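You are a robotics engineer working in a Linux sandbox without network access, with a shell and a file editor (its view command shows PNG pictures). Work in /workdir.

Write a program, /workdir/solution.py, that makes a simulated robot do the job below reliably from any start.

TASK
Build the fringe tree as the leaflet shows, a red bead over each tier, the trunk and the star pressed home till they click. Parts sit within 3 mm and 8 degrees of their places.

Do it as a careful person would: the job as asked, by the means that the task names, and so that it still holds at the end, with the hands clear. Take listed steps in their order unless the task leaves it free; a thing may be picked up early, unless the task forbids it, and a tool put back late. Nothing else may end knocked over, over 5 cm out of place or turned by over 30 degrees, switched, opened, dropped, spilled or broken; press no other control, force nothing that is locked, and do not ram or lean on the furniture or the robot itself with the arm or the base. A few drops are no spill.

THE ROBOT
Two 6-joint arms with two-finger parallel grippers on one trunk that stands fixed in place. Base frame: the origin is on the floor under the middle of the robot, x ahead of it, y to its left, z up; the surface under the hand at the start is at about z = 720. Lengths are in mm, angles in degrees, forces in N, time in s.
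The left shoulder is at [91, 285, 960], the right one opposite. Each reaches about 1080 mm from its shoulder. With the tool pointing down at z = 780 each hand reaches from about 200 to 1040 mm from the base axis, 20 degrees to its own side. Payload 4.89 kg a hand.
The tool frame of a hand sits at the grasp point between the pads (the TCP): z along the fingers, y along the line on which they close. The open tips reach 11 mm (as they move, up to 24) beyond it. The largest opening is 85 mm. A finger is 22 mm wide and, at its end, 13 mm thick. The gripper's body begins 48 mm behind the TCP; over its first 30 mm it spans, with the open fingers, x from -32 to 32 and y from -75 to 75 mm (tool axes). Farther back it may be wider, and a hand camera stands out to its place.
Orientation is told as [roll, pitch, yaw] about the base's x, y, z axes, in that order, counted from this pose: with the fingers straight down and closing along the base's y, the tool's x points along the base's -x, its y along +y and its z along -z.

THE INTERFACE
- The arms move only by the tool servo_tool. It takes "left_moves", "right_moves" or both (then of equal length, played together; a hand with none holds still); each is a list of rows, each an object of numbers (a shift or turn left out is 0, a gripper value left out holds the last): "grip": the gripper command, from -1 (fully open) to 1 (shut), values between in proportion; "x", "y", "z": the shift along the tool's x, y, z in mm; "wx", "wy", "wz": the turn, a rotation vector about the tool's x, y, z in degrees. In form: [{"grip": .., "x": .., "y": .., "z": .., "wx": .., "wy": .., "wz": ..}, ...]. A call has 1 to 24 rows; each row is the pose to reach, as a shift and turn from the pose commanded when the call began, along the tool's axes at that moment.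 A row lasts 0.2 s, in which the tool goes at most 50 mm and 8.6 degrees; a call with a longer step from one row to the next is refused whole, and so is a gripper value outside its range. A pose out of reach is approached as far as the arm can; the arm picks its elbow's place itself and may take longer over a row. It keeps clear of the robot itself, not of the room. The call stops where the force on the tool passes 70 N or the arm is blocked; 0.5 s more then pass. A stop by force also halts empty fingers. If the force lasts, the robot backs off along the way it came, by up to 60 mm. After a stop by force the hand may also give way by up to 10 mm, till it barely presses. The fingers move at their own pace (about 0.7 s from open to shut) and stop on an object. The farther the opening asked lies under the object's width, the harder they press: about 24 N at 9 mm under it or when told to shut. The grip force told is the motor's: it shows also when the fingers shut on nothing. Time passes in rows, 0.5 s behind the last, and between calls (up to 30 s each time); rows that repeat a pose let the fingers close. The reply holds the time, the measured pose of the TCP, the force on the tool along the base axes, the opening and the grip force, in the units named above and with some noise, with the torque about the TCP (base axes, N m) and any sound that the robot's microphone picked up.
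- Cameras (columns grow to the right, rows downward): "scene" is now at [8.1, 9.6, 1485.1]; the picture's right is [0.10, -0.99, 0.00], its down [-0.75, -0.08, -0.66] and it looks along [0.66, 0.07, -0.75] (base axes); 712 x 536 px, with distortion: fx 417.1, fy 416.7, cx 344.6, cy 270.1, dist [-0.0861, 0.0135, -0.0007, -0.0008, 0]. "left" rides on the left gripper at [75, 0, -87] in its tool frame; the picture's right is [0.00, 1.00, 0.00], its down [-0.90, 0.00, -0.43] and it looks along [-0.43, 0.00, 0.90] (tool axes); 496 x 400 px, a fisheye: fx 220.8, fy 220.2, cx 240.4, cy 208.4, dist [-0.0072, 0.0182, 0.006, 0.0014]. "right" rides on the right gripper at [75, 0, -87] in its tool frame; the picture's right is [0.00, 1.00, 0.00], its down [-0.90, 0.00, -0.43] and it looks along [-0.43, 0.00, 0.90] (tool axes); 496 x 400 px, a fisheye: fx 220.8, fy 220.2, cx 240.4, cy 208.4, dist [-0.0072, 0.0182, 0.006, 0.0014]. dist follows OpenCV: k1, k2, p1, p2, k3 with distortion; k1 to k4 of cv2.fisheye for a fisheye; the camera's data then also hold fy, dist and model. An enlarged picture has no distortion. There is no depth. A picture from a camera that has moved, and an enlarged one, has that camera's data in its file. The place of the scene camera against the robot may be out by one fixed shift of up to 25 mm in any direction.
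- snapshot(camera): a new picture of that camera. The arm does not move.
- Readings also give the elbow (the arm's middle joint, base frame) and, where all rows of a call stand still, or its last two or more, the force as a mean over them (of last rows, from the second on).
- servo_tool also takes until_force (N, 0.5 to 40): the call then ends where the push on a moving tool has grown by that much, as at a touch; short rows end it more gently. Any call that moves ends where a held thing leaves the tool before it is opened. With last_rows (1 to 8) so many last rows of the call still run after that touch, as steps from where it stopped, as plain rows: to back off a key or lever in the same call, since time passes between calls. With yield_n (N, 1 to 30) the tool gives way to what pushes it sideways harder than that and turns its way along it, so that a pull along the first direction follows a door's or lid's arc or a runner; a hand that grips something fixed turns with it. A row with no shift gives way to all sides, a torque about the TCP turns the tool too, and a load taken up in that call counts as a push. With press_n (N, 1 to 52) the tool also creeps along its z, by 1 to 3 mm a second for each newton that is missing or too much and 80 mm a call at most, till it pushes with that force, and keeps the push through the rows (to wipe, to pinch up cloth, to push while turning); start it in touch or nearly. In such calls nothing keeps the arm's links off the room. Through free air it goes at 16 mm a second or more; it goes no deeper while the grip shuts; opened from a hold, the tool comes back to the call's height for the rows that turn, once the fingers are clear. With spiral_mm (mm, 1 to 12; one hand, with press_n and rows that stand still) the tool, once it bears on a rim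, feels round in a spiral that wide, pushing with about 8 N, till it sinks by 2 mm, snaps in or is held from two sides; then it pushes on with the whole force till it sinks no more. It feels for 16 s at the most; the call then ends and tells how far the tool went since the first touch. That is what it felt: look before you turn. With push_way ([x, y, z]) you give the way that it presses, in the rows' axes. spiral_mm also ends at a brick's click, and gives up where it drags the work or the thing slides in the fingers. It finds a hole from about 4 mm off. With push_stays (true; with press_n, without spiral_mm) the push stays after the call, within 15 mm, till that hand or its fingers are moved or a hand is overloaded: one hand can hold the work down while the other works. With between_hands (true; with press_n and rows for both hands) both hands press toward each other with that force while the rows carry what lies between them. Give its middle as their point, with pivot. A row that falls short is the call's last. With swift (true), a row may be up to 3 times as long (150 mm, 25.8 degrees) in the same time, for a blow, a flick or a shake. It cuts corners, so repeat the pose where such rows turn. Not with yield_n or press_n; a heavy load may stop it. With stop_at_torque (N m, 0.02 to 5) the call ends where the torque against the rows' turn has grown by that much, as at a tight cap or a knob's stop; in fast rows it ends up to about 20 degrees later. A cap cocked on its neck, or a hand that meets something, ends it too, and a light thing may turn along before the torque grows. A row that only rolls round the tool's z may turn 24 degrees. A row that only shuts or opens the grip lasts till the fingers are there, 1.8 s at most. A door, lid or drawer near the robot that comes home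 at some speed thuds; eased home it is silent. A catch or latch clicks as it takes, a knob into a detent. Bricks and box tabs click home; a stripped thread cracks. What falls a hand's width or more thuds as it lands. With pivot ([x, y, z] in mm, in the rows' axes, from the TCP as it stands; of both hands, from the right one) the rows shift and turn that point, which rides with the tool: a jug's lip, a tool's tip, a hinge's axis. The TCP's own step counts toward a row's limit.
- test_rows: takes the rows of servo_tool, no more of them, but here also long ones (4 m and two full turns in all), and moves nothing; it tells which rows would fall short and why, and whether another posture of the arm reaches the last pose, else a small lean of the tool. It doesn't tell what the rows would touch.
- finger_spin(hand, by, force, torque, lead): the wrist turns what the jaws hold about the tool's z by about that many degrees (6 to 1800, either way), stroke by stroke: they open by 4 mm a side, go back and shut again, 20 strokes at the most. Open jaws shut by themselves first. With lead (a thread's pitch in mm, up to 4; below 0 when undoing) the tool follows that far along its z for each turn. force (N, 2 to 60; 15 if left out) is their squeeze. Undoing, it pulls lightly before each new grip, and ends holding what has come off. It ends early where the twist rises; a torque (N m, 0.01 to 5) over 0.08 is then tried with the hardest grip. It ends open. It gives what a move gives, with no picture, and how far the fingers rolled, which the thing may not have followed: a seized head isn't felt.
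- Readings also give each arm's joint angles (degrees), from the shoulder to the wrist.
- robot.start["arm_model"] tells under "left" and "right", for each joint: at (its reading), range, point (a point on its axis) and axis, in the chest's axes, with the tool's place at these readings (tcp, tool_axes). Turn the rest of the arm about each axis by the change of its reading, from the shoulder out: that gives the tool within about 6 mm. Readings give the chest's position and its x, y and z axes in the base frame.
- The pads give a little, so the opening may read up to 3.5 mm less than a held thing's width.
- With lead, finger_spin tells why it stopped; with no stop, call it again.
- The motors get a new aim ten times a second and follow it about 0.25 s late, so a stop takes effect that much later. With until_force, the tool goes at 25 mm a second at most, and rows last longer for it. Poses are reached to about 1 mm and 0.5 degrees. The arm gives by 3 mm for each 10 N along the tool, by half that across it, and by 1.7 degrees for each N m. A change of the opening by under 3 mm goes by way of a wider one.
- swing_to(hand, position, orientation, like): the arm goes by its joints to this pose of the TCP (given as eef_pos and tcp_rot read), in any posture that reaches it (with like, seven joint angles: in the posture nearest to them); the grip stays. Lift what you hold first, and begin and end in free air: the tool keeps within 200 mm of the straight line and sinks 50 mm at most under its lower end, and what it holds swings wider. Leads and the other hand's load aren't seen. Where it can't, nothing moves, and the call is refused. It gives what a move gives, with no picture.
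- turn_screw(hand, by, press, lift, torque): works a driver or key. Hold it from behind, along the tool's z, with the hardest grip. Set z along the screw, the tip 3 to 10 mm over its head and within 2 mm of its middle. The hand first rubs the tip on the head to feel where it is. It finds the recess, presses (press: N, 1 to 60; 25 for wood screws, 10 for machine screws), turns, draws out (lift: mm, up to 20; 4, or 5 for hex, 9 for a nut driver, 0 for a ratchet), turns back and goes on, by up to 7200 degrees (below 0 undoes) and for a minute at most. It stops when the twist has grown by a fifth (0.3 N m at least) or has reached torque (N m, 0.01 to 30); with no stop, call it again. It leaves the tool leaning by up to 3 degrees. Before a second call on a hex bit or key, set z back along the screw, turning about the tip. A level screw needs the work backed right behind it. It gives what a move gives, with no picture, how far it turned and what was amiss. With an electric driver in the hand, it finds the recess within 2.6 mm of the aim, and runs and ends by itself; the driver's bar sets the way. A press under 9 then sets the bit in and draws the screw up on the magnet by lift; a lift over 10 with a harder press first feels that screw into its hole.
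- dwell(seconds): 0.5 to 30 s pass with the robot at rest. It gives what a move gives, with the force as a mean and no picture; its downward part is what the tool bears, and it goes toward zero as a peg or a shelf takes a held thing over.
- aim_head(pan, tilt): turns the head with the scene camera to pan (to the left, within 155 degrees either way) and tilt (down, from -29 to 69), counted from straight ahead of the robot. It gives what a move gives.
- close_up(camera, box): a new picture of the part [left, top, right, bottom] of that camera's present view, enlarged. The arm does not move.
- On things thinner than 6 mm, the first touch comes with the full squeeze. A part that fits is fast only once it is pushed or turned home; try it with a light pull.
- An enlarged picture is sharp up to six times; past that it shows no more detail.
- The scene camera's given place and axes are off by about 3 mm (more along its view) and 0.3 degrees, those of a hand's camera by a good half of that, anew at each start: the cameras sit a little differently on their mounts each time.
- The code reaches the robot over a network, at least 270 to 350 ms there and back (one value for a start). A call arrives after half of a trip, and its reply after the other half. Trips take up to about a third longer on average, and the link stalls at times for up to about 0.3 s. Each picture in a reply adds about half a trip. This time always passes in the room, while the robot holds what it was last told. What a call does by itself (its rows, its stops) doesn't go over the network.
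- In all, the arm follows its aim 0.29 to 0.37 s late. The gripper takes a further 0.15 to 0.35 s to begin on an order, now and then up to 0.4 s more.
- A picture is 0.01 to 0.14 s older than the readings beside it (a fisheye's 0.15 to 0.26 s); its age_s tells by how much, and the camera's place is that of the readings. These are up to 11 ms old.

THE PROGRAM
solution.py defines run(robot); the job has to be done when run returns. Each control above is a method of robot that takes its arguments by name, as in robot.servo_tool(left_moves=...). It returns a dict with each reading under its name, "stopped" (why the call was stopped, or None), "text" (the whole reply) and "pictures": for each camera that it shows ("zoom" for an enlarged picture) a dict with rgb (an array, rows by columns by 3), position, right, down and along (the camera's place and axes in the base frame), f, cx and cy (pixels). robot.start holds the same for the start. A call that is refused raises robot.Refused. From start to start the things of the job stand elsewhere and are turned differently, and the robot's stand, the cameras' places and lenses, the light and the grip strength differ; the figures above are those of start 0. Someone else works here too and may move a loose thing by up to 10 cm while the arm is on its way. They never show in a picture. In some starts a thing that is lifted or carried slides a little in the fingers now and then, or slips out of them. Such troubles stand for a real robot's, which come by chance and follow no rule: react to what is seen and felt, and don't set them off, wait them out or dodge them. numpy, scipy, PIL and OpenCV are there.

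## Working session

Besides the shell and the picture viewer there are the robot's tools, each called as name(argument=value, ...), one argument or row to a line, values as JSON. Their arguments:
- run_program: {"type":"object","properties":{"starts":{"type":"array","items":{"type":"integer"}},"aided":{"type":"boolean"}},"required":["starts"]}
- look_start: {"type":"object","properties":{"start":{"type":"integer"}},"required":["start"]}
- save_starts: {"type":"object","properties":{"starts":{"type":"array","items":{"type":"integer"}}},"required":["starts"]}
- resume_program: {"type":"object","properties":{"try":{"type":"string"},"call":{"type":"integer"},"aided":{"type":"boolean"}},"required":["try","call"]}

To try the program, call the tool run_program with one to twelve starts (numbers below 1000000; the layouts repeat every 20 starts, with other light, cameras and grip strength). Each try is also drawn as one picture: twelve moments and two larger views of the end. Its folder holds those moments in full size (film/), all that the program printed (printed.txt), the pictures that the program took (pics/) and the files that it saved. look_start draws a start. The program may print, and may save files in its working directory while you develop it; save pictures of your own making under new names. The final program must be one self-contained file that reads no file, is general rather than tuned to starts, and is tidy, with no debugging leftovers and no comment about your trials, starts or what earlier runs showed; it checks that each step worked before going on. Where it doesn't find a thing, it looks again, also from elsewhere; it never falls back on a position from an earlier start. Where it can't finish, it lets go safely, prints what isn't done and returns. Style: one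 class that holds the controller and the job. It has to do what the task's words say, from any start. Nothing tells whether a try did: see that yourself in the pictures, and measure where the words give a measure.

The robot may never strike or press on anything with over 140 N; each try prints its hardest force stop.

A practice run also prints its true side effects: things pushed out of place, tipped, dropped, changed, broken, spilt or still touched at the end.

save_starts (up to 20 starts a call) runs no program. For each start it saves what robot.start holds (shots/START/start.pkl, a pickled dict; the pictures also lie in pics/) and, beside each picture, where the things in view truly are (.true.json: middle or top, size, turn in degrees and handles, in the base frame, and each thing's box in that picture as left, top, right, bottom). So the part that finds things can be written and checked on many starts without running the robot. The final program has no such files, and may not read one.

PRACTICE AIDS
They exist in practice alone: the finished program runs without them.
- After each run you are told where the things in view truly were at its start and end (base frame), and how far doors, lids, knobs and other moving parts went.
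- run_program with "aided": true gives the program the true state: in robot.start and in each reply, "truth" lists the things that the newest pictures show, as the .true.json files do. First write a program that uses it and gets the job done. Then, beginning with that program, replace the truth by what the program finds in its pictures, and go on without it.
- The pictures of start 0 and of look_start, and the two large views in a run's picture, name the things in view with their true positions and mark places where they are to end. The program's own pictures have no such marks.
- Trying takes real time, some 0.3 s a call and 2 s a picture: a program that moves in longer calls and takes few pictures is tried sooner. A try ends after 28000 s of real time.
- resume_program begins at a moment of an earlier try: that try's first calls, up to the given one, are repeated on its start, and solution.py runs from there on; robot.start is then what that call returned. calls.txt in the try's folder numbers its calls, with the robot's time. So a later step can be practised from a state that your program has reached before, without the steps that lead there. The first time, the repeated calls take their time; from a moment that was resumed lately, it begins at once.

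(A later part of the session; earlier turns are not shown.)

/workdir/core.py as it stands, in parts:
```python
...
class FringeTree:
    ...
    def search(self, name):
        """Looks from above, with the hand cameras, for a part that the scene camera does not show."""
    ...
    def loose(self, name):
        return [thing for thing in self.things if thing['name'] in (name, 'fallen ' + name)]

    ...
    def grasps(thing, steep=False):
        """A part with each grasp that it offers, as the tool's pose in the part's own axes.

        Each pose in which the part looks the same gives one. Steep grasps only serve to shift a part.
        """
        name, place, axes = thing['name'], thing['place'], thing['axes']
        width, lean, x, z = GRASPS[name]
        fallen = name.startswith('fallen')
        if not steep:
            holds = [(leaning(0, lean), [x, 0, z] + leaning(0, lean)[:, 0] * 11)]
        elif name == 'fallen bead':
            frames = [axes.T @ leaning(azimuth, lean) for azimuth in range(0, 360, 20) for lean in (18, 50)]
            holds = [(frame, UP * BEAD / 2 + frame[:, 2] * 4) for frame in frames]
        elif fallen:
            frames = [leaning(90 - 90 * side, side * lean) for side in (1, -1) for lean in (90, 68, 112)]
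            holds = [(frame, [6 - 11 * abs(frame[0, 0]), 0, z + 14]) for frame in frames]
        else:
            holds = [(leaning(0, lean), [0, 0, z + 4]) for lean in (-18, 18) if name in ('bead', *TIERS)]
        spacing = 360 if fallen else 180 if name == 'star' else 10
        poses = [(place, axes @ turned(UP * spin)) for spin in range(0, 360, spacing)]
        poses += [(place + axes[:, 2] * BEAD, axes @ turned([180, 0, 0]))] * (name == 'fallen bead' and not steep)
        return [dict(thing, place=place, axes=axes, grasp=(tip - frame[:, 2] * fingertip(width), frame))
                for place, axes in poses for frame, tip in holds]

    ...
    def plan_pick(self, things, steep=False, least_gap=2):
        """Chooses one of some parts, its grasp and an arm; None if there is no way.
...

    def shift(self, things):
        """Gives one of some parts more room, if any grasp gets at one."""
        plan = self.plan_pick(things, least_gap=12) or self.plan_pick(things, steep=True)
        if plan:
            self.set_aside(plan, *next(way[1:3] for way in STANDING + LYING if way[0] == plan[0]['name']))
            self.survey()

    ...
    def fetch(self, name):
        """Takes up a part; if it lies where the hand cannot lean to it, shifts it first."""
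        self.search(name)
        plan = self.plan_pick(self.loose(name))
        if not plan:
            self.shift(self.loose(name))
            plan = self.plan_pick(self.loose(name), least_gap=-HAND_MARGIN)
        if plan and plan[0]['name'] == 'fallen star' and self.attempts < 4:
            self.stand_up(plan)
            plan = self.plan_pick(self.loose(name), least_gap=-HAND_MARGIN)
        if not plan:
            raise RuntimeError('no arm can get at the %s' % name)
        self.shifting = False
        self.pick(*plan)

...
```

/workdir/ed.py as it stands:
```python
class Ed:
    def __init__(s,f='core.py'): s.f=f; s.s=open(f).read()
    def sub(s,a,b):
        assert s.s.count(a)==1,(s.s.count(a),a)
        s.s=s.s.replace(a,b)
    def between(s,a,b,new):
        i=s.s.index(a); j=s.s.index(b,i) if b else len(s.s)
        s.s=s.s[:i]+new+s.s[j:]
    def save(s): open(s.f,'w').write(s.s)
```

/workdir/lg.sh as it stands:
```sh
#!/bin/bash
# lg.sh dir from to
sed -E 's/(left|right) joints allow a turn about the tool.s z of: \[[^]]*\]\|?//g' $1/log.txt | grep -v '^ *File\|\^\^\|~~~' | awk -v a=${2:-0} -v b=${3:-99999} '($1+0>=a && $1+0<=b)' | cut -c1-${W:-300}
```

run_program(
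  starts=[63,65,68,69,73,77],
  aided=true,
)

```text
start 63: the program ran to its end; ended at 183 s after 88 calls; force stops 0; side effects: none; picture: runs/023_start63/film.png
truly, at the start (base frame, mm): tree stand middle [666.0, -56.0, 743.0], turned -85.0 degrees; largest fringe tier middle [710.0, -232.0, 744.0], turned -92.0 degrees; spacer bead middle [534.0, 290.0, 727.0], turned -116.0 degrees; large fringe tier middle [763.0, 179.0, 742.0], turned 67.0 degrees; spacer bead middle [589.0, 225.0, 727.0], turned 60.0 degrees; medium fringe tier middle [497.0, -151.0, 740.0], turned -164.0 degrees; spacer bead middle [625.0, 371.0, 727.0], turned 70.0 degrees; small fringe tier middle [829.0, -88.0, 738.0], turned 143.0 degrees; spacer bead middle [757.0, 67.0, 727.0], turned 80.0 degrees; smallest fringe tier middle [482.0, -383.0, 736.0], turned 106.0 degrees; spacer bead middle [450.0, -54.0, 727.0], turned 124.0 degrees; tree trunk middle [791.0, -383.0, 832.0], turned -104.0 degrees; wooden star middle [713.0, -364.0, 779.0], turned -104.0 degrees; trunk holder middle [752.0, -374.0, 740.0], turned -104.0 degrees; blue cord arch middle [715.0, 471.0, 770.0], turned 0.0 degrees; tree leaflet middle [979.0, 210.0, 853.0], turned -90.0 degrees
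truly, at the end (base frame, mm): tree stand middle [667.0, -56.0, 743.0], turned -85.0 degrees; largest fringe tier middle [710.0, -232.0, 744.0], turned -92.0 degrees; spacer bead middle [534.0, 290.0, 727.0], turned -116.0 degrees; large fringe tier middle [763.0, 179.0, 742.0], turned 67.0 degrees; spacer bead middle [589.0, 225.0, 727.0], turned 60.0 degrees; medium fringe tier middle [497.0, -151.0, 740.0], turned -164.0 degrees; spacer bead middle [625.0, 371.0, 727.0], turned 70.0 degrees; small fringe tier middle [829.0, -88.0, 738.0], turned 143.0 degrees; spacer bead middle [757.0, 67.0, 727.0], turned 80.0 degrees; smallest fringe tier middle [482.0, -383.0, 736.0], turned 106.0 degrees; spacer bead middle [450.0, -54.0, 727.0], turned 124.0 degrees; tree trunk middle [667.0, -56.0, 848.0], turned -80.0 degrees; wooden star middle [714.0, -364.0, 779.0], turned -104.0 degrees; orange cord arch middle [715.0, 559.0, 798.0], turned 0.0 degrees; green cord arch middle [715.0, 515.0, 784.0], turned 0.0 degrees; blue cord arch middle [715.0, 471.0, 770.0], turned 0.0 degrees
DROP
not mounted: largest tier, bead, large tier, bead, medium tier, bead, small tier, bead, smallest tier, bead, star

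start 65: the program ran to its end; ended at 162 s after 82 calls; force stops 0; side effects: none; picture: runs/023_start65/film.png
truly, at the start (base frame, mm): tree stand middle [563.0, -60.0, 743.0], turned -175.0 degrees; largest fringe tier middle [753.0, -126.0, 744.0], turned 133.0 degrees; spacer bead middle [511.0, 407.0, 727.0], turned 156.0 degrees; large fringe tier middle [690.0, 165.0, 742.0], turned 113.0 degrees; spacer bead middle [582.0, 218.0, 727.0], turned -93.0 degrees; medium fringe tier middle [498.0, -342.0, 740.0], turned 92.0 degrees; spacer bead middle [585.0, 72.0, 727.0], turned -108.0 degrees; small fringe tier middle [743.0, 335.0, 738.0], turned -108.0 degrees; spacer bead middle [671.0, 35.0, 727.0], turned -34.0 degrees; smallest fringe tier middle [626.0, -427.0, 736.0], turned -125.0 degrees; spacer bead middle [593.0, 370.0, 727.0], turned 93.0 degrees; tree trunk middle [709.0, -276.0, 832.0], turned -64.0 degrees; wooden star middle [637.0, -311.0, 779.0], turned -64.0 degrees; trunk holder middle [673.0, -294.0, 740.0], turned -64.0 degrees
truly, at the end (base frame, mm): tree stand middle [563.0, -60.0, 743.0], turned -175.0 degrees; largest fringe tier middle [753.0, -126.0, 744.0], turned 133.0 degrees; spacer bead middle [511.0, 407.0, 727.0], turned 156.0 degrees; large fringe tier middle [690.0, 165.0, 742.0], turned 113.0 degrees; spacer bead middle [582.0, 218.0, 727.0], turned -93.0 degrees; medium fringe tier middle [498.0, -342.0, 740.0], turned 92.0 degrees; spacer bead middle [585.0, 72.0, 727.0], turned -108.0 degrees; small fringe tier middle [743.0, 335.0, 738.0], turned -108.0 degrees; spacer bead middle [671.0, 35.0, 727.0], turned -34.0 degrees; smallest fringe tier middle [626.0, -427.0, 736.0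], turned -125.0 degrees; spacer bead middle [593.0, 370.0, 727.0], turned 93.0 degrees; tree trunk middle [563.0, -60.0, 848.0], turned -91.0 degrees; wooden star middle [637.0, -311.0, 779.0], turned -64.0 degrees; orange cord arch middle [665.0, 609.0, 798.0], turned 0.0 degrees; green cord arch middle [665.0, 565.0, 784.0], turned 0.0 degrees; blue cord arch middle [665.0, 521.0, 770.0], turned 0.0 degrees
DROP
not mounted: largest tier, bead, large tier, bead, medium tier, bead, small tier, bead, smallest tier, bead, star

start 68: the program ran to its end; ended at 174 s after 83 calls; force stops 0; side effects: none; picture: runs/023_start68/film.png
truly, at the start (base frame, mm): tree stand middle [597.0, 73.0, 743.0], turned -83.0 degrees; largest fringe tier middle [863.0, -69.0, 744.0], turned -99.0 degrees; spacer bead middle [596.0, -169.0, 727.0], turned 12.0 degrees; large fringe tier middle [610.0, 234.0, 742.0], turned -12.0 degrees; spacer bead middle [709.0, 199.0, 727.0], turned 17.0 degrees; medium fringe tier middle [583.0, -84.0, 740.0], turned 2.0 degrees; spacer bead middle [476.0, 71.0, 727.0], turned -129.0 degrees; small fringe tier middle [712.0, 398.0, 738.0], turned -71.0 degrees; spacer bead middle [495.0, 19.0, 727.0], turned 133.0 degrees; smallest fringe tier middle [800.0, -372.0, 736.0], turned 33.0 degrees; spacer bead middle [444.0, 254.0, 727.0], turned 90.0 degrees; tree trunk middle [680.0, -262.0, 832.0], turned -108.0 degrees; wooden star middle [604.0, -238.0, 779.0], turned -108.0 degrees; trunk holder middle [642.0, -250.0, 740.0], turned -108.0 degrees; tree leaflet middle [916.0, 257.0, 853.0], turned -86.0 degrees; blue cord arch middle [665.0, 571.0, 770.0], turned 0.0 degrees
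truly, at the end (base frame, mm): tree stand middle [597.0, 72.0, 743.0], turned -83.0 degrees; largest fringe tier middle [863.0, -69.0, 744.0], turned -99.0 degrees; spacer bead middle [596.0, -169.0, 727.0], turned 12.0 degrees; large fringe tier middle [610.0, 234.0, 742.0], turned -12.0 degrees; spacer bead middle [709.0, 199.0, 727.0], turned 17.0 degrees; medium fringe tier middle [583.0, -84.0, 740.0], turned 2.0 degrees; spacer bead middle [476.0, 71.0, 727.0], turned -129.0 degrees; small fringe tier middle [712.0, 398.0, 738.0], turned -71.0 degrees; spacer bead middle [495.0, 19.0, 727.0], turned 133.0 degrees; smallest fringe tier middle [800.0, -372.0, 736.0], turned 33.0 degrees; spacer bead middle [444.0, 254.0, 727.0], turned 90.0 degrees; tree trunk middle [597.0, 72.0, 848.0], turned -109.0 degrees; wooden star middle [604.0, -238.0, 779.0], turned -107.0 degrees; orange cord arch middle [665.0, 659.0, 798.0], turned 0.0 degrees; green cord arch middle [665.0, 615.0, 784.0], turned 0.0 degrees; blue cord arch middle [665.0, 571.0, 770.0], turned 0.0 degrees
DROP
not mounted: largest tier, bead, large tier, bead, medium tier, bead, small tier, bead, smallest tier, bead, star

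start 69: the program ran to its end; ended at 240 s after 111 calls; force stops 0; side effects: none; picture: runs/023_start69/film.png
truly, at the start (base frame, mm): tree stand middle [525.0, 100.0, 743.0], turned -90.0 degrees; largest fringe tier middle [713.0, 13.0, 744.0], turned -81.0 degrees; spacer bead middle [339.0, 302.0, 727.0], turned -52.0 degrees; large fringe tier middle [621.0, 256.0, 742.0], turned 111.0 degrees; spacer bead middle [306.0, 201.0, 727.0], turned -38.0 degrees; medium fringe tier middle [454.0, -51.0, 740.0], turned 146.0 degrees; spacer bead middle [370.0, 106.0, 727.0], turned -124.0 degrees; small fringe tier middle [380.0, 437.0, 738.0], turned -140.0 degrees; spacer bead middle [434.0, 302.0, 727.0], turned -165.0 degrees; smallest fringe tier middle [283.0, -131.0, 736.0], turned 123.0 degrees; spacer bead middle [467.0, 216.0, 727.0], turned -163.0 degrees; tree trunk middle [589.0, -222.0, 832.0], turned -116.0 degrees; wooden star middle [517.0, -187.0, 779.0], turned -116.0 degrees; tree leaflet middle [829.0, 360.0, 853.0], turned -90.0 degrees; trunk holder middle [553.0, -205.0, 740.0], turned -116.0 degrees; blue cord arch middle [565.0, 621.0, 770.0], turned 0.0 degrees
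truly, at the end (base frame, mm): tree stand middle [525.0, 100.0, 743.0], turned -90.0 degrees; largest fringe tier middle [713.0, 13.0, 744.0], turned -81.0 degrees; spacer bead middle [339.0, 302.0, 727.0], turned -52.0 degrees; large fringe tier middle [621.0, 256.0, 742.0], turned 111.0 degrees; spacer bead middle [306.0, 201.0, 727.0], turned -38.0 degrees; medium fringe tier middle [454.0, -51.0, 740.0], turned 146.0 degrees; spacer bead middle [370.0, 106.0, 727.0], turned -124.0 degrees; small fringe tier middle [380.0, 437.0, 738.0], turned -140.0 degrees; spacer bead middle [434.0, 302.0, 727.0], turned -165.0 degrees; smallest fringe tier middle [283.0, -131.0, 736.0], turned 123.0 degrees; spacer bead middle [467.0, 216.0, 727.0], turned -163.0 degrees; tree trunk middle [525.0, 100.0, 848.0], turned -127.0 degrees; wooden star middle [517.0, -187.0, 779.0], turned -116.0 degrees; orange cord arch middle [565.0, 709.0, 798.0], turned 0.0 degrees; green cord arch middle [565.0, 665.0, 784.0], turned 0.0 degrees; blue cord arch middle [565.0, 621.0, 770.0], turned 0.0 degrees
DROP
the fallen trunk is not seen in the fingers
the fallen trunk is not seen in the fingers
not mounted: largest tier, bead, large tier, bead, medium tier, bead, small tier, bead, smallest tier, bead, star

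start 73: the program ran to its end; ended at 205 s after 91 calls; force stops 0; side effects: none; picture: runs/023_start73/film.png
truly, at the start (base frame, mm): tree stand middle [667.0, 61.0, 743.0], turned -109.0 degrees; largest fringe tier middle [856.0, -10.0, 744.0], turned 4.0 degrees; spacer bead middle [431.0, 175.0, 727.0], turned -5.0 degrees; large fringe tier middle [710.0, 247.0, 742.0], turned 123.0 degrees; spacer bead middle [511.0, 27.0, 727.0], turned -26.0 degrees; medium fringe tier middle [557.0, -113.0, 740.0], turned 12.0 degrees; spacer bead middle [554.0, 211.0, 727.0], turned 75.0 degrees; small fringe tier middle [682.0, 437.0, 738.0], turned 168.0 degrees; spacer bead middle [473.0, 326.0, 727.0], turned -68.0 degrees; smallest fringe tier middle [678.0, -123.0, 736.0], turned 60.0 degrees; spacer bead middle [762.0, 458.0, 727.0], turned -153.0 degrees; tree trunk middle [758.0, -243.0, 832.0], turned -91.0 degrees; wooden star middle [678.0, -241.0, 779.0], turned -91.0 degrees; trunk holder middle [718.0, -242.0, 740.0], turned -91.0 degrees; blue cord arch middle [665.0, 621.0, 770.0], turned 0.0 degrees
truly, at the end (base frame, mm): tree stand middle [667.0, 61.0, 743.0], turned -109.0 degrees; largest fringe tier middle [856.0, -10.0, 744.0], turned 4.0 degrees; spacer bead middle [431.0, 175.0, 727.0], turned -5.0 degrees; large fringe tier middle [710.0, 247.0, 742.0], turned 123.0 degrees; spacer bead middle [511.0, 27.0, 727.0], turned -26.0 degrees; medium fringe tier middle [557.0, -113.0, 740.0], turned 12.0 degrees; spacer bead middle [554.0, 211.0, 727.0], turned 75.0 degrees; small fringe tier middle [682.0, 437.0, 738.0], turned 168.0 degrees; spacer bead middle [473.0, 326.0, 727.0], turned -68.0 degrees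; smallest fringe tier middle [657.0, -57.0, 736.0], turned 61.0 degrees; spacer bead middle [762.0, 458.0, 727.0], turned -153.0 degrees; tree trunk middle [667.0, 61.0, 848.0], turned -69.0 degrees; wooden star middle [678.0, -241.0, 779.0], turned -91.0 degrees; orange cord arch middle [665.0, 709.0, 798.0], turned 0.0 degrees; green cord arch middle [665.0, 665.0, 784.0], turned 0.0 degrees; blue cord arch middle [665.0, 621.0, 770.0], turned 0.0 degrees
DROP
the trunk rests otherwise than it seemed to
not mounted: largest tier, bead, large tier, bead, medium tier, bead, small tier, bead, smallest tier, bead, star

start 77: the program ran to its end; ended at 243 s after 116 calls; force stops 0; side effects: none; picture: runs/023_start77/film.png
truly, at the start (base frame, mm): tree stand middle [590.0, 100.0, 743.0], turned -89.0 degrees; largest fringe tier middle [766.0, -41.0, 744.0], turned 125.0 degrees; spacer bead middle [446.0, 333.0, 727.0], turned 28.0 degrees; large fringe tier middle [564.0, 266.0, 742.0], turned -13.0 degrees; spacer bead middle [430.0, 106.0, 727.0], turned -175.0 degrees; medium fringe tier middle [556.0, -81.0, 740.0], turned 49.0 degrees; spacer bead middle [452.0, -56.0, 727.0], turned 137.0 degrees; small fringe tier middle [695.0, 427.0, 738.0], turned -28.0 degrees; spacer bead middle [346.0, 434.0, 727.0], turned -98.0 degrees; smallest fringe tier middle [384.0, -229.0, 736.0], turned 41.0 degrees; spacer bead middle [729.0, 266.0, 727.0], turned -93.0 degrees; tree trunk middle [698.0, -247.0, 832.0], turned -65.0 degrees; wooden star middle [626.0, -281.0, 779.0], turned -65.0 degrees; trunk holder middle [662.0, -264.0, 740.0], turned -65.0 degrees; tree leaflet middle [879.0, 360.0, 853.0], turned -90.0 degrees
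truly, at the end (base frame, mm): tree stand middle [590.0, 100.0, 743.0], turned -89.0 degrees; largest fringe tier middle [766.0, -41.0, 744.0], turned 125.0 degrees; spacer bead middle [446.0, 333.0, 727.0], turned 28.0 degrees; large fringe tier middle [564.0, 266.0, 742.0], turned -13.0 degrees; spacer bead middle [430.0, 106.0, 727.0], turned -175.0 degrees; medium fringe tier middle [553.0, -81.0, 740.0], turned 49.0 degrees; spacer bead middle [452.0, -56.0, 727.0], turned 137.0 degrees; small fringe tier middle [695.0, 427.0, 738.0], turned -28.0 degrees; spacer bead middle [346.0, 434.0, 727.0], turned -98.0 degrees; smallest fringe tier middle [384.0, -229.0, 736.0], turned 41.0 degrees; spacer bead middle [729.0, 266.0, 727.0], turned -93.0 degrees; tree trunk middle [582.0, -35.0, 728.0], turned -135.0 degrees; wooden star middle [625.0, -281.0, 779.0], turned -65.0 degrees; orange cord arch middle [615.0, 709.0, 798.0], turned 0.0 degrees; green cord arch middle [615.0, 665.0, 784.0], turned 0.0 degrees; blue cord arch middle [615.0, 621.0, 770.0], turned 0.0 degrees
DROP
the fingers met something on their way to the fallen trunk
the fingers met something on their way to the fallen trunk
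the fingers met something on their way to the fallen trunk
the fingers met something on their way to the fallen trunk
the fingers met something on their way to the fallen trunk
the fingers met something on their way to the fallen trunk
not mounted: trunk, largest tier, bead, large tier, bead, medium tier, bead, small tier, bead, smallest tier, bead, star
```

```bash
cd /workdir && W=190 ./lg.sh runs/023_start77 60 80 | grep -v 'plan_pick\|->  .*tier\|->  bead\|things' | tail -30; echo; grep 'inspect fallen' runs/023_start69/log.txt | cut -c1-160; python fits.py 023_69:$(grep -m1 'inspect fallen' runs/023_start69/log.txt | awk '{print $4}') 023_77:$(grep -m2 'locate fallen' runs/023_start77/log.txt | awk '{print $4}' | paste -sd,)
```

```text
  65  112.1    REC trunk scene [608.0, -83.0] -> fallen trunk 3.0s 0.91 #75 fallen trunk ERR [0.6, -2.2, 0.2] tilt 92/92; 0.05 #74 trunk 
  65  112.1   make_room
  65  112.1   shift
  65  112.1   -> {'least_gap': -12} fallen trunk [649.1, -119.7, 731.9] right az 129 gap -7
  65  112.1   pick right
  66  124.1      servo r 19  [596.2, -50.9, 859.6] F [-0.5, 0.0, -0.4] w 25.7 0.0 
  67  124.1    FIT 80 locate fallen trunk [648.3, -117.6, 731.8] moved [0.0, -0.7, 2.2] turn [0.0, 0.0, 0.0] share 0.97 ERR [-0.2, -0.1, 0.1] tilt 92/92
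  68  126.8      servo r 5  [593.6, -51.3, 770.9] F [1.3, 0.8, -0.1] w 25.7 0.1 
  69  126.8    FIT 81 locate fallen trunk [648.5, -118.1, 731.8] moved [0.0, 0.2, -0.5] turn [0.0, 0.0, 0.0] share 0.96 ERR [0.0, -0.6, 0.1] tilt 92/92
  70  129.1      servo r 7 {'until_force': 5} [595.3, -51.2, 765.2] F [-0.1, 0.5, -1.5] w 25.7 0.1 TOUCH 4
  70  129.1   !! mount trunk RuntimeError('the fingers met something on their way to the fallen trunk')
  70  129.1  mount trunk
  71  134.9     servo r 22  [601.2, -572.2, 1197.7] F [1.2, 0.4, 0.0] w 25.7 0.0 
  72  134.9   FIT 82 find_tree trunk [590.0, 100.3, 742.9] moved [0.3, -0.1, -0.0] turn [0.0, -0.0, 0.0] share 1.00 ERR [8.0, 135.3, 120.9] tilt 0/92
  72  134.9   sits
  72  134.9   -> False load None
  72  134.9   survey
  74  134.9    REC trunk scene [608.0, -83.0] -> fallen trunk 3.0s 0.93 #84 fallen trunk ERR [0.6, -2.2, 0.2] tilt 92/92; 0.04 #83 trunk 
  74  134.9   make_room
  74  134.9   shift
  74  134.9   -> {'least_gap': -12} fallen trunk [649.1, -119.7, 731.9] right az 129 gap -7
  74  134.9   pick right
  75  146.4      servo r 19  [593.0, -51.9, 860.6] F [0.0, 0.1, 0.3] w 25.7 0.1 
  76  146.4    FIT 89 locate fallen trunk [648.4, -117.5, 731.8] moved [0.0, -0.9, 2.2] turn [-0.0, 0.0, -0.0] share 0.95 ERR [-0.1, -0.0, 0.1] tilt 92/92
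  77  149.2      servo r 5  [595.4, -50.9, 770.6] F [0.1, 0.4, 0.2] w 25.7 0.1 
  78  149.2    FIT 90 locate fallen trunk [648.3, -118.3, 731.8] moved [0.0, 0.5, -0.6] turn [0.1, 0.0, -0.0] share 0.98 ERR [-0.0, -0.7, 0.1] tilt 92/92
  79  151.4      servo r 7 {'until_force': 5} [596.1, -50.6, 764.1] F [1.3, -0.3, -0.2] w 25.7 0.0 TOUCH 4
  79  151.4   !! mount trunk RuntimeError('the fingers met something on their way to the fallen trunk')
  79  151.4  mount trunk
  80  157.2     servo r 22  [595.8, -571.4, 1198.4] F [0.3, 0.2, -0.4] w 25.7 0.0 

  75  149.5    FIT 104 inspect fallen trunk [523.1, 100.3, 794.5] moved [0.5, 0.0, -0.0] turn [-0.0, 1.8, -0.0] share 0.01 ERR [-1.2, 6.7, 32.4] tilt 2/18
  75  149.5    FIT 105 inspect fallen trunk [523.1, 100.3, 784.5] moved [0.5, 0.0, -0.0] turn [-0.0, 1.9, -0.0] share 0.02 ERR [-1.2, 6.8, 22.4] tilt 2/18
  75  149.5    FIT 106 inspect fallen trunk [523.3, 99.1, 773.9] moved [-0.7, 0.0, -0.6] turn [-0.0, 2.8, 0.0] share 0.04 ERR [-1.4, 7.3, 11.8] tilt 3/18
  75  149.5    FIT 107 inspect fallen trunk [523.1, 100.5, 804.4] moved [0.7, 0.0, -0.0] turn [-0.0, 2.1, 0.0] share 0.02 ERR [-1.3, 7.3, 42.4] tilt 2/18
  84  173.0    FIT 111 inspect fallen trunk [524.5, 100.5, 795.1] moved [0.6, 0.0, -0.0] turn [-0.0, 2.0, -0.0] share 0.01 ERR [-1.4, 6.4, 33.0] tilt 2/17
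  84  173.0    FIT 112 inspect fallen trunk [524.5, 100.4, 785.1] moved [0.4, 0.0, -0.0] turn [-0.0, 1.8, -0.0] share 0.02 ERR [-1.3, 5.9, 23.1] tilt 1/17
  84  173.0    FIT 113 inspect fallen trunk [525.1, 97.3, 773.6] moved [-2.8, 0.0, -1.5] turn [-0.1, 3.9, 0.0] share 0.02 ERR [-1.5, 6.6, 11.4] tilt 4/17
  84  173.0    FIT 114 inspect fallen trunk [524.4, 100.4, 805.1] moved [0.7, 0.0, -0.0] turn [-0.0, 1.8, 0.0] share 0.01 ERR [-1.4, 6.0, 43.1] tilt 1/17
 103  218.2    FIT 120 inspect fallen trunk [523.4, 102.9, 790.1] moved [3.4, 0.1, -4.0] turn [-0.0, -1.2, 0.0] share 0.76 ERR [0.1, -0.4, 9.1] tilt 1/1
 103  218.2    FIT 121 inspect fallen trunk [523.3, 103.0, 782.1] moved [3.6, 0.1, -2.1] turn [0.0, -1.2, 0.0] share 0.94 ERR [0.3, -0.2, 1.1] tilt 1/1
 103  218.2    FIT 122 inspect fallen trunk [523.6, 103.1, 781.3] moved [3.6, -0.2, 7.1] turn [0.2, -1.2, 0.0] share 0.94 ERR [0.9, -0.1, 0.2] tilt 1/1
 103  218.2    FIT 123 inspect fallen trunk [523.6, 102.6, 803.9] moved [3.1, 0.0, -0.3] turn [0.0, -1.2, 0.0] share 0.61 ERR [0.5, -0.6, 22.8] tilt 1/1
```

View /tmp/a.png

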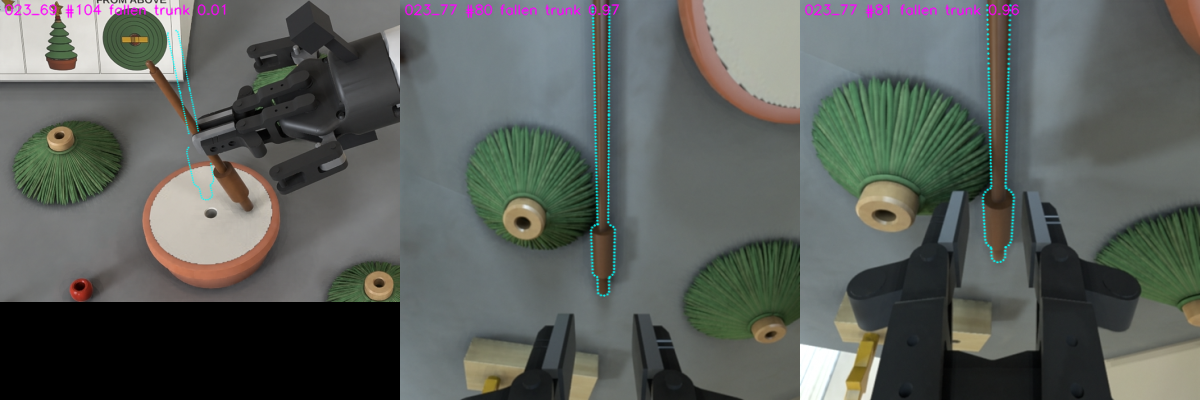

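```bash
cd /workdir && cat > e2.py <<'EOF'
from ed import Ed
e = Ed()
e.sub('''            holds = [(frame, [6 - 11 * abs(frame[0, 0]), 0, z + 14]) for frame in frames]
''', '''            holds = [(frame, [6 - 11 * abs(frame[0, 0]), 0, z + along]) for frame in frames
                     for along in ((14, 70) if name == 'fallen trunk' else (14,))]
''')
e.sub('''    def shift(self, things):
        """Gives one of some parts more room, if any grasp gets at one."""
        plan = self.plan_pick(things, least_gap=12) or self.plan_pick(things, steep=True)
''', '''    def shift(self, things, steep=False):
        """Gives one of some parts more room, if any grasp gets at one."""
        plan = self.plan_pick(things, steep, least_gap=12) or self.plan_pick(things, steep=True)
''')
e.sub('''        """Takes up a part; if it lies where the hand cannot lean to it, shifts it first."""
        self.search(name)
        plan = self.plan_pick(self.loose(name))
        if not plan:
            self.shift(self.loose(name))
''', '''        """Takes up a part; if the hand cannot lean to it, or has failed to three times, shifts it first."""
        self.search(name)
        plan, stuck = self.plan_pick(self.loose(name)), len(self.grasps_tried) == 3
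        if stuck or not plan:
            self.shift(self.loose(name), stuck)
''')
e.save()
EOF
python e2.py; tail -n 8 solution.py > /tmp/tail.txt; cat core.py dev.py /tmp/tail.txt > solution.py; tail -n 10 solution.py; python -c "import solution"; rm -f log.txt
```

```text
        print(traceback.format_exc()[-300:])
    job.log('END', len(job.done), _time.process_time())
DROPS = {'trunk': 1}
_mount = Dev.mount
def _m(self, name):
    if len(self.done) == 1:
        self.attempts = 99
        return
    _mount(self, name)
Dev.mount = _m
```

run_program(
  starts=[77,62],
  aided=true,
)

```text
start 77: the program ran to its end; ended at 165 s after 82 calls; force stops 0; side effects: none; picture: runs/024_start77/film.png
truly, at the start (base frame, mm): tree stand middle [590.0, 100.0, 743.0], turned -89.0 degrees; largest fringe tier middle [766.0, -41.0, 744.0], turned 125.0 degrees; spacer bead middle [446.0, 333.0, 727.0], turned 28.0 degrees; large fringe tier middle [564.0, 266.0, 742.0], turned -13.0 degrees; spacer bead middle [430.0, 106.0, 727.0], turned -175.0 degrees; medium fringe tier middle [556.0, -81.0, 740.0], turned 49.0 degrees; spacer bead middle [452.0, -56.0, 727.0], turned 137.0 degrees; small fringe tier middle [695.0, 427.0, 738.0], turned -28.0 degrees; spacer bead middle [346.0, 434.0, 727.0], turned -98.0 degrees; smallest fringe tier middle [384.0, -229.0, 736.0], turned 41.0 degrees; spacer bead middle [729.0, 266.0, 727.0], turned -93.0 degrees; tree trunk middle [698.0, -247.0, 832.0], turned -65.0 degrees; wooden star middle [626.0, -281.0, 779.0], turned -65.0 degrees; trunk holder middle [662.0, -264.0, 740.0], turned -65.0 degrees; tree leaflet middle [879.0, 360.0, 853.0], turned -90.0 degrees
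truly, at the end (base frame, mm): tree stand middle [590.0, 100.0, 743.0], turned -89.0 degrees; largest fringe tier middle [766.0, -41.0, 744.0], turned 125.0 degrees; spacer bead middle [446.0, 333.0, 727.0], turned 28.0 degrees; large fringe tier middle [564.0, 266.0, 742.0], turned -13.0 degrees; spacer bead middle [430.0, 106.0, 727.0], turned -175.0 degrees; medium fringe tier middle [556.0, -81.0, 740.0], turned 49.0 degrees; spacer bead middle [452.0, -56.0, 727.0], turned 137.0 degrees; small fringe tier middle [695.0, 427.0, 738.0], turned -28.0 degrees; spacer bead middle [346.0, 434.0, 727.0], turned -98.0 degrees; smallest fringe tier middle [384.0, -229.0, 736.0], turned 41.0 degrees; spacer bead middle [729.0, 266.0, 727.0], turned -93.0 degrees; tree trunk middle [590.0, 100.0, 848.0], turned -97.0 degrees; wooden star middle [625.0, -281.0, 779.0], turned -65.0 degrees; orange cord arch middle [615.0, 709.0, 798.0], turned 0.0 degrees; green cord arch middle [615.0, 665.0, 784.0], turned 0.0 degrees; blue cord arch middle [615.0, 621.0, 770.0], turned 0.0 degrees
DROP
not mounted: largest tier, bead, large tier, bead, medium tier, bead, small tier, bead, smallest tier, bead, star

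start 62: the program ran to its end; ended at 176 s after 85 calls; force stops 0; side effects: none; picture: runs/024_start62/film.png
truly, at the start (base frame, mm): tree stand middle [533.0, 101.0, 743.0], turned 72.0 degrees; largest fringe tier middle [787.0, -120.0, 744.0], turned -97.0 degrees; spacer bead middle [769.0, -16.0, 727.0], turned -29.0 degrees; large fringe tier middle [719.0, 140.0, 742.0], turned 41.0 degrees; spacer bead middle [743.0, 397.0, 727.0], turned 159.0 degrees; medium fringe tier middle [613.0, -143.0, 740.0], turned 132.0 degrees; spacer bead middle [658.0, -40.0, 727.0], turned -145.0 degrees; small fringe tier middle [668.0, 298.0, 738.0], turned -174.0 degrees; spacer bead middle [471.0, 223.0, 727.0], turned 26.0 degrees; smallest fringe tier middle [425.0, -246.0, 736.0], turned -98.0 degrees; spacer bead middle [553.0, 371.0, 727.0], turned 46.0 degrees; tree trunk middle [666.0, -330.0, 832.0], turned -56.0 degrees; wooden star middle [600.0, -376.0, 779.0], turned -56.0 degrees; tree leaflet middle [929.0, 260.0, 853.0], turned -90.0 degrees; trunk holder middle [633.0, -353.0, 740.0], turned -56.0 degrees; blue cord arch middle [665.0, 521.0, 770.0], turned 0.0 degrees
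truly, at the end (base frame, mm): tree stand middle [533.0, 101.0, 743.0], turned 72.0 degrees; largest fringe tier middle [787.0, -120.0, 744.0], turned -97.0 degrees; spacer bead middle [769.0, -16.0, 727.0], turned -29.0 degrees; large fringe tier middle [719.0, 140.0, 742.0], turned 41.0 degrees; spacer bead middle [743.0, 397.0, 727.0], turned 159.0 degrees; medium fringe tier middle [612.0, -143.0, 740.0], turned 132.0 degrees; spacer bead middle [658.0, -40.0, 727.0], turned -145.0 degrees; small fringe tier middle [668.0, 298.0, 738.0], turned -174.0 degrees; spacer bead middle [471.0, 223.0, 727.0], turned 26.0 degrees; smallest fringe tier middle [425.0, -246.0, 736.0], turned -98.0 degrees; spacer bead middle [553.0, 371.0, 727.0], turned 46.0 degrees; tree trunk middle [533.0, 101.0, 848.0], turned 116.0 degrees; wooden star middle [599.0, -376.0, 779.0], turned -56.0 degrees; orange cord arch middle [665.0, 609.0, 798.0], turned 0.0 degrees; green cord arch middle [665.0, 565.0, 784.0], turned 0.0 degrees; blue cord arch middle [665.0, 521.0, 770.0], turned 0.0 degrees
DROP
not mounted: largest tier, bead, large tier, bead, medium tier, bead, small tier, bead, smallest tier, bead, star
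```

```bash
cd /workdir && grep -c 'steep' runs/024_*/log.txt; grep -n 'DROP' runs/023_start77/log.txt; sed -n 60,66p runs/023_start77/calls.txt | cut -c1-120; sed -i "s/^DROPS = {'trunk': 1}/DROPS = {}/" solution.py
```

```text
runs/024_start62/log.txt:0
runs/024_start77/log.txt:0
86:  61  106.9   !! mount trunk RuntimeError('DROP')
60 101.8 s servo_tool
61 106.9 s servo_tool
62 112.1 s servo_tool
63 112.5 s close_up
64 113.1 s snapshot
65 113.9 s close_up
66 124.1 s servo_tool
```

resume_program(
  try="023_start77",
  call=63,
  aided=true,
)

```text
start 77: the program ran to its end; ended at 112 s after 2 calls; force stops 0; side effects: none; picture: runs/025_start77/film.png
truly, at the start (base frame, mm): tree stand middle [590.0, 100.0, 743.0], turned -89.0 degrees; largest fringe tier middle [766.0, -41.0, 744.0], turned 125.0 degrees; spacer bead middle [446.0, 333.0, 727.0], turned 28.0 degrees; large fringe tier middle [564.0, 266.0, 742.0], turned -13.0 degrees; spacer bead middle [430.0, 106.0, 727.0], turned -175.0 degrees; medium fringe tier middle [556.0, -81.0, 740.0], turned 49.0 degrees; spacer bead middle [452.0, -56.0, 727.0], turned 137.0 degrees; small fringe tier middle [695.0, 427.0, 738.0], turned -28.0 degrees; spacer bead middle [346.0, 434.0, 727.0], turned -98.0 degrees; smallest fringe tier middle [384.0, -229.0, 736.0], turned 41.0 degrees; spacer bead middle [729.0, 266.0, 727.0], turned -93.0 degrees; tree trunk middle [698.0, -247.0, 832.0], turned -65.0 degrees; wooden star middle [626.0, -281.0, 779.0], turned -65.0 degrees; trunk holder middle [662.0, -264.0, 740.0], turned -65.0 degrees; tree leaflet middle [879.0, 360.0, 853.0], turned -90.0 degrees
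truly, at the end (base frame, mm): tree stand middle [590.0, 100.0, 743.0], turned -89.0 degrees; largest fringe tier middle [766.0, -41.0, 744.0], turned 125.0 degrees; spacer bead middle [446.0, 333.0, 727.0], turned 28.0 degrees; large fringe tier middle [564.0, 266.0, 742.0], turned -13.0 degrees; spacer bead middle [430.0, 106.0, 727.0], turned -175.0 degrees; medium fringe tier middle [556.0, -81.0, 740.0], turned 49.0 degrees; spacer bead middle [452.0, -56.0, 727.0], turned 137.0 degrees; small fringe tier middle [695.0, 427.0, 738.0], turned -28.0 degrees; spacer bead middle [346.0, 434.0, 727.0], turned -98.0 degrees; smallest fringe tier middle [384.0, -229.0, 736.0], turned 41.0 degrees; spacer bead middle [729.0, 266.0, 727.0], turned -93.0 degrees; tree trunk middle [642.0, -12.0, 752.0], turned -117.0 degrees; wooden star middle [625.0, -281.0, 779.0], turned -65.0 degrees; orange cord arch middle [615.0, 709.0, 798.0], turned 0.0 degrees; green cord arch middle [615.0, 665.0, 784.0], turned 0.0 degrees; blue cord arch middle [615.0, 621.0, 770.0], turned 0.0 degrees
ot('scene')
  File "solution.py", line 451, in snapshot
    return self.prepared(self.lenses[camera], camera)
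           ~~~~~~~~~~~~~^^^^^^^^^^^^^^^^^^^^^^^^^^^^^
  File "solution.py", line 442, in prepared
    error = self.mount_error[camera]
            ~~~~~~~~~~~~~~~~^^^^^^^^
KeyError: 'scene'
```

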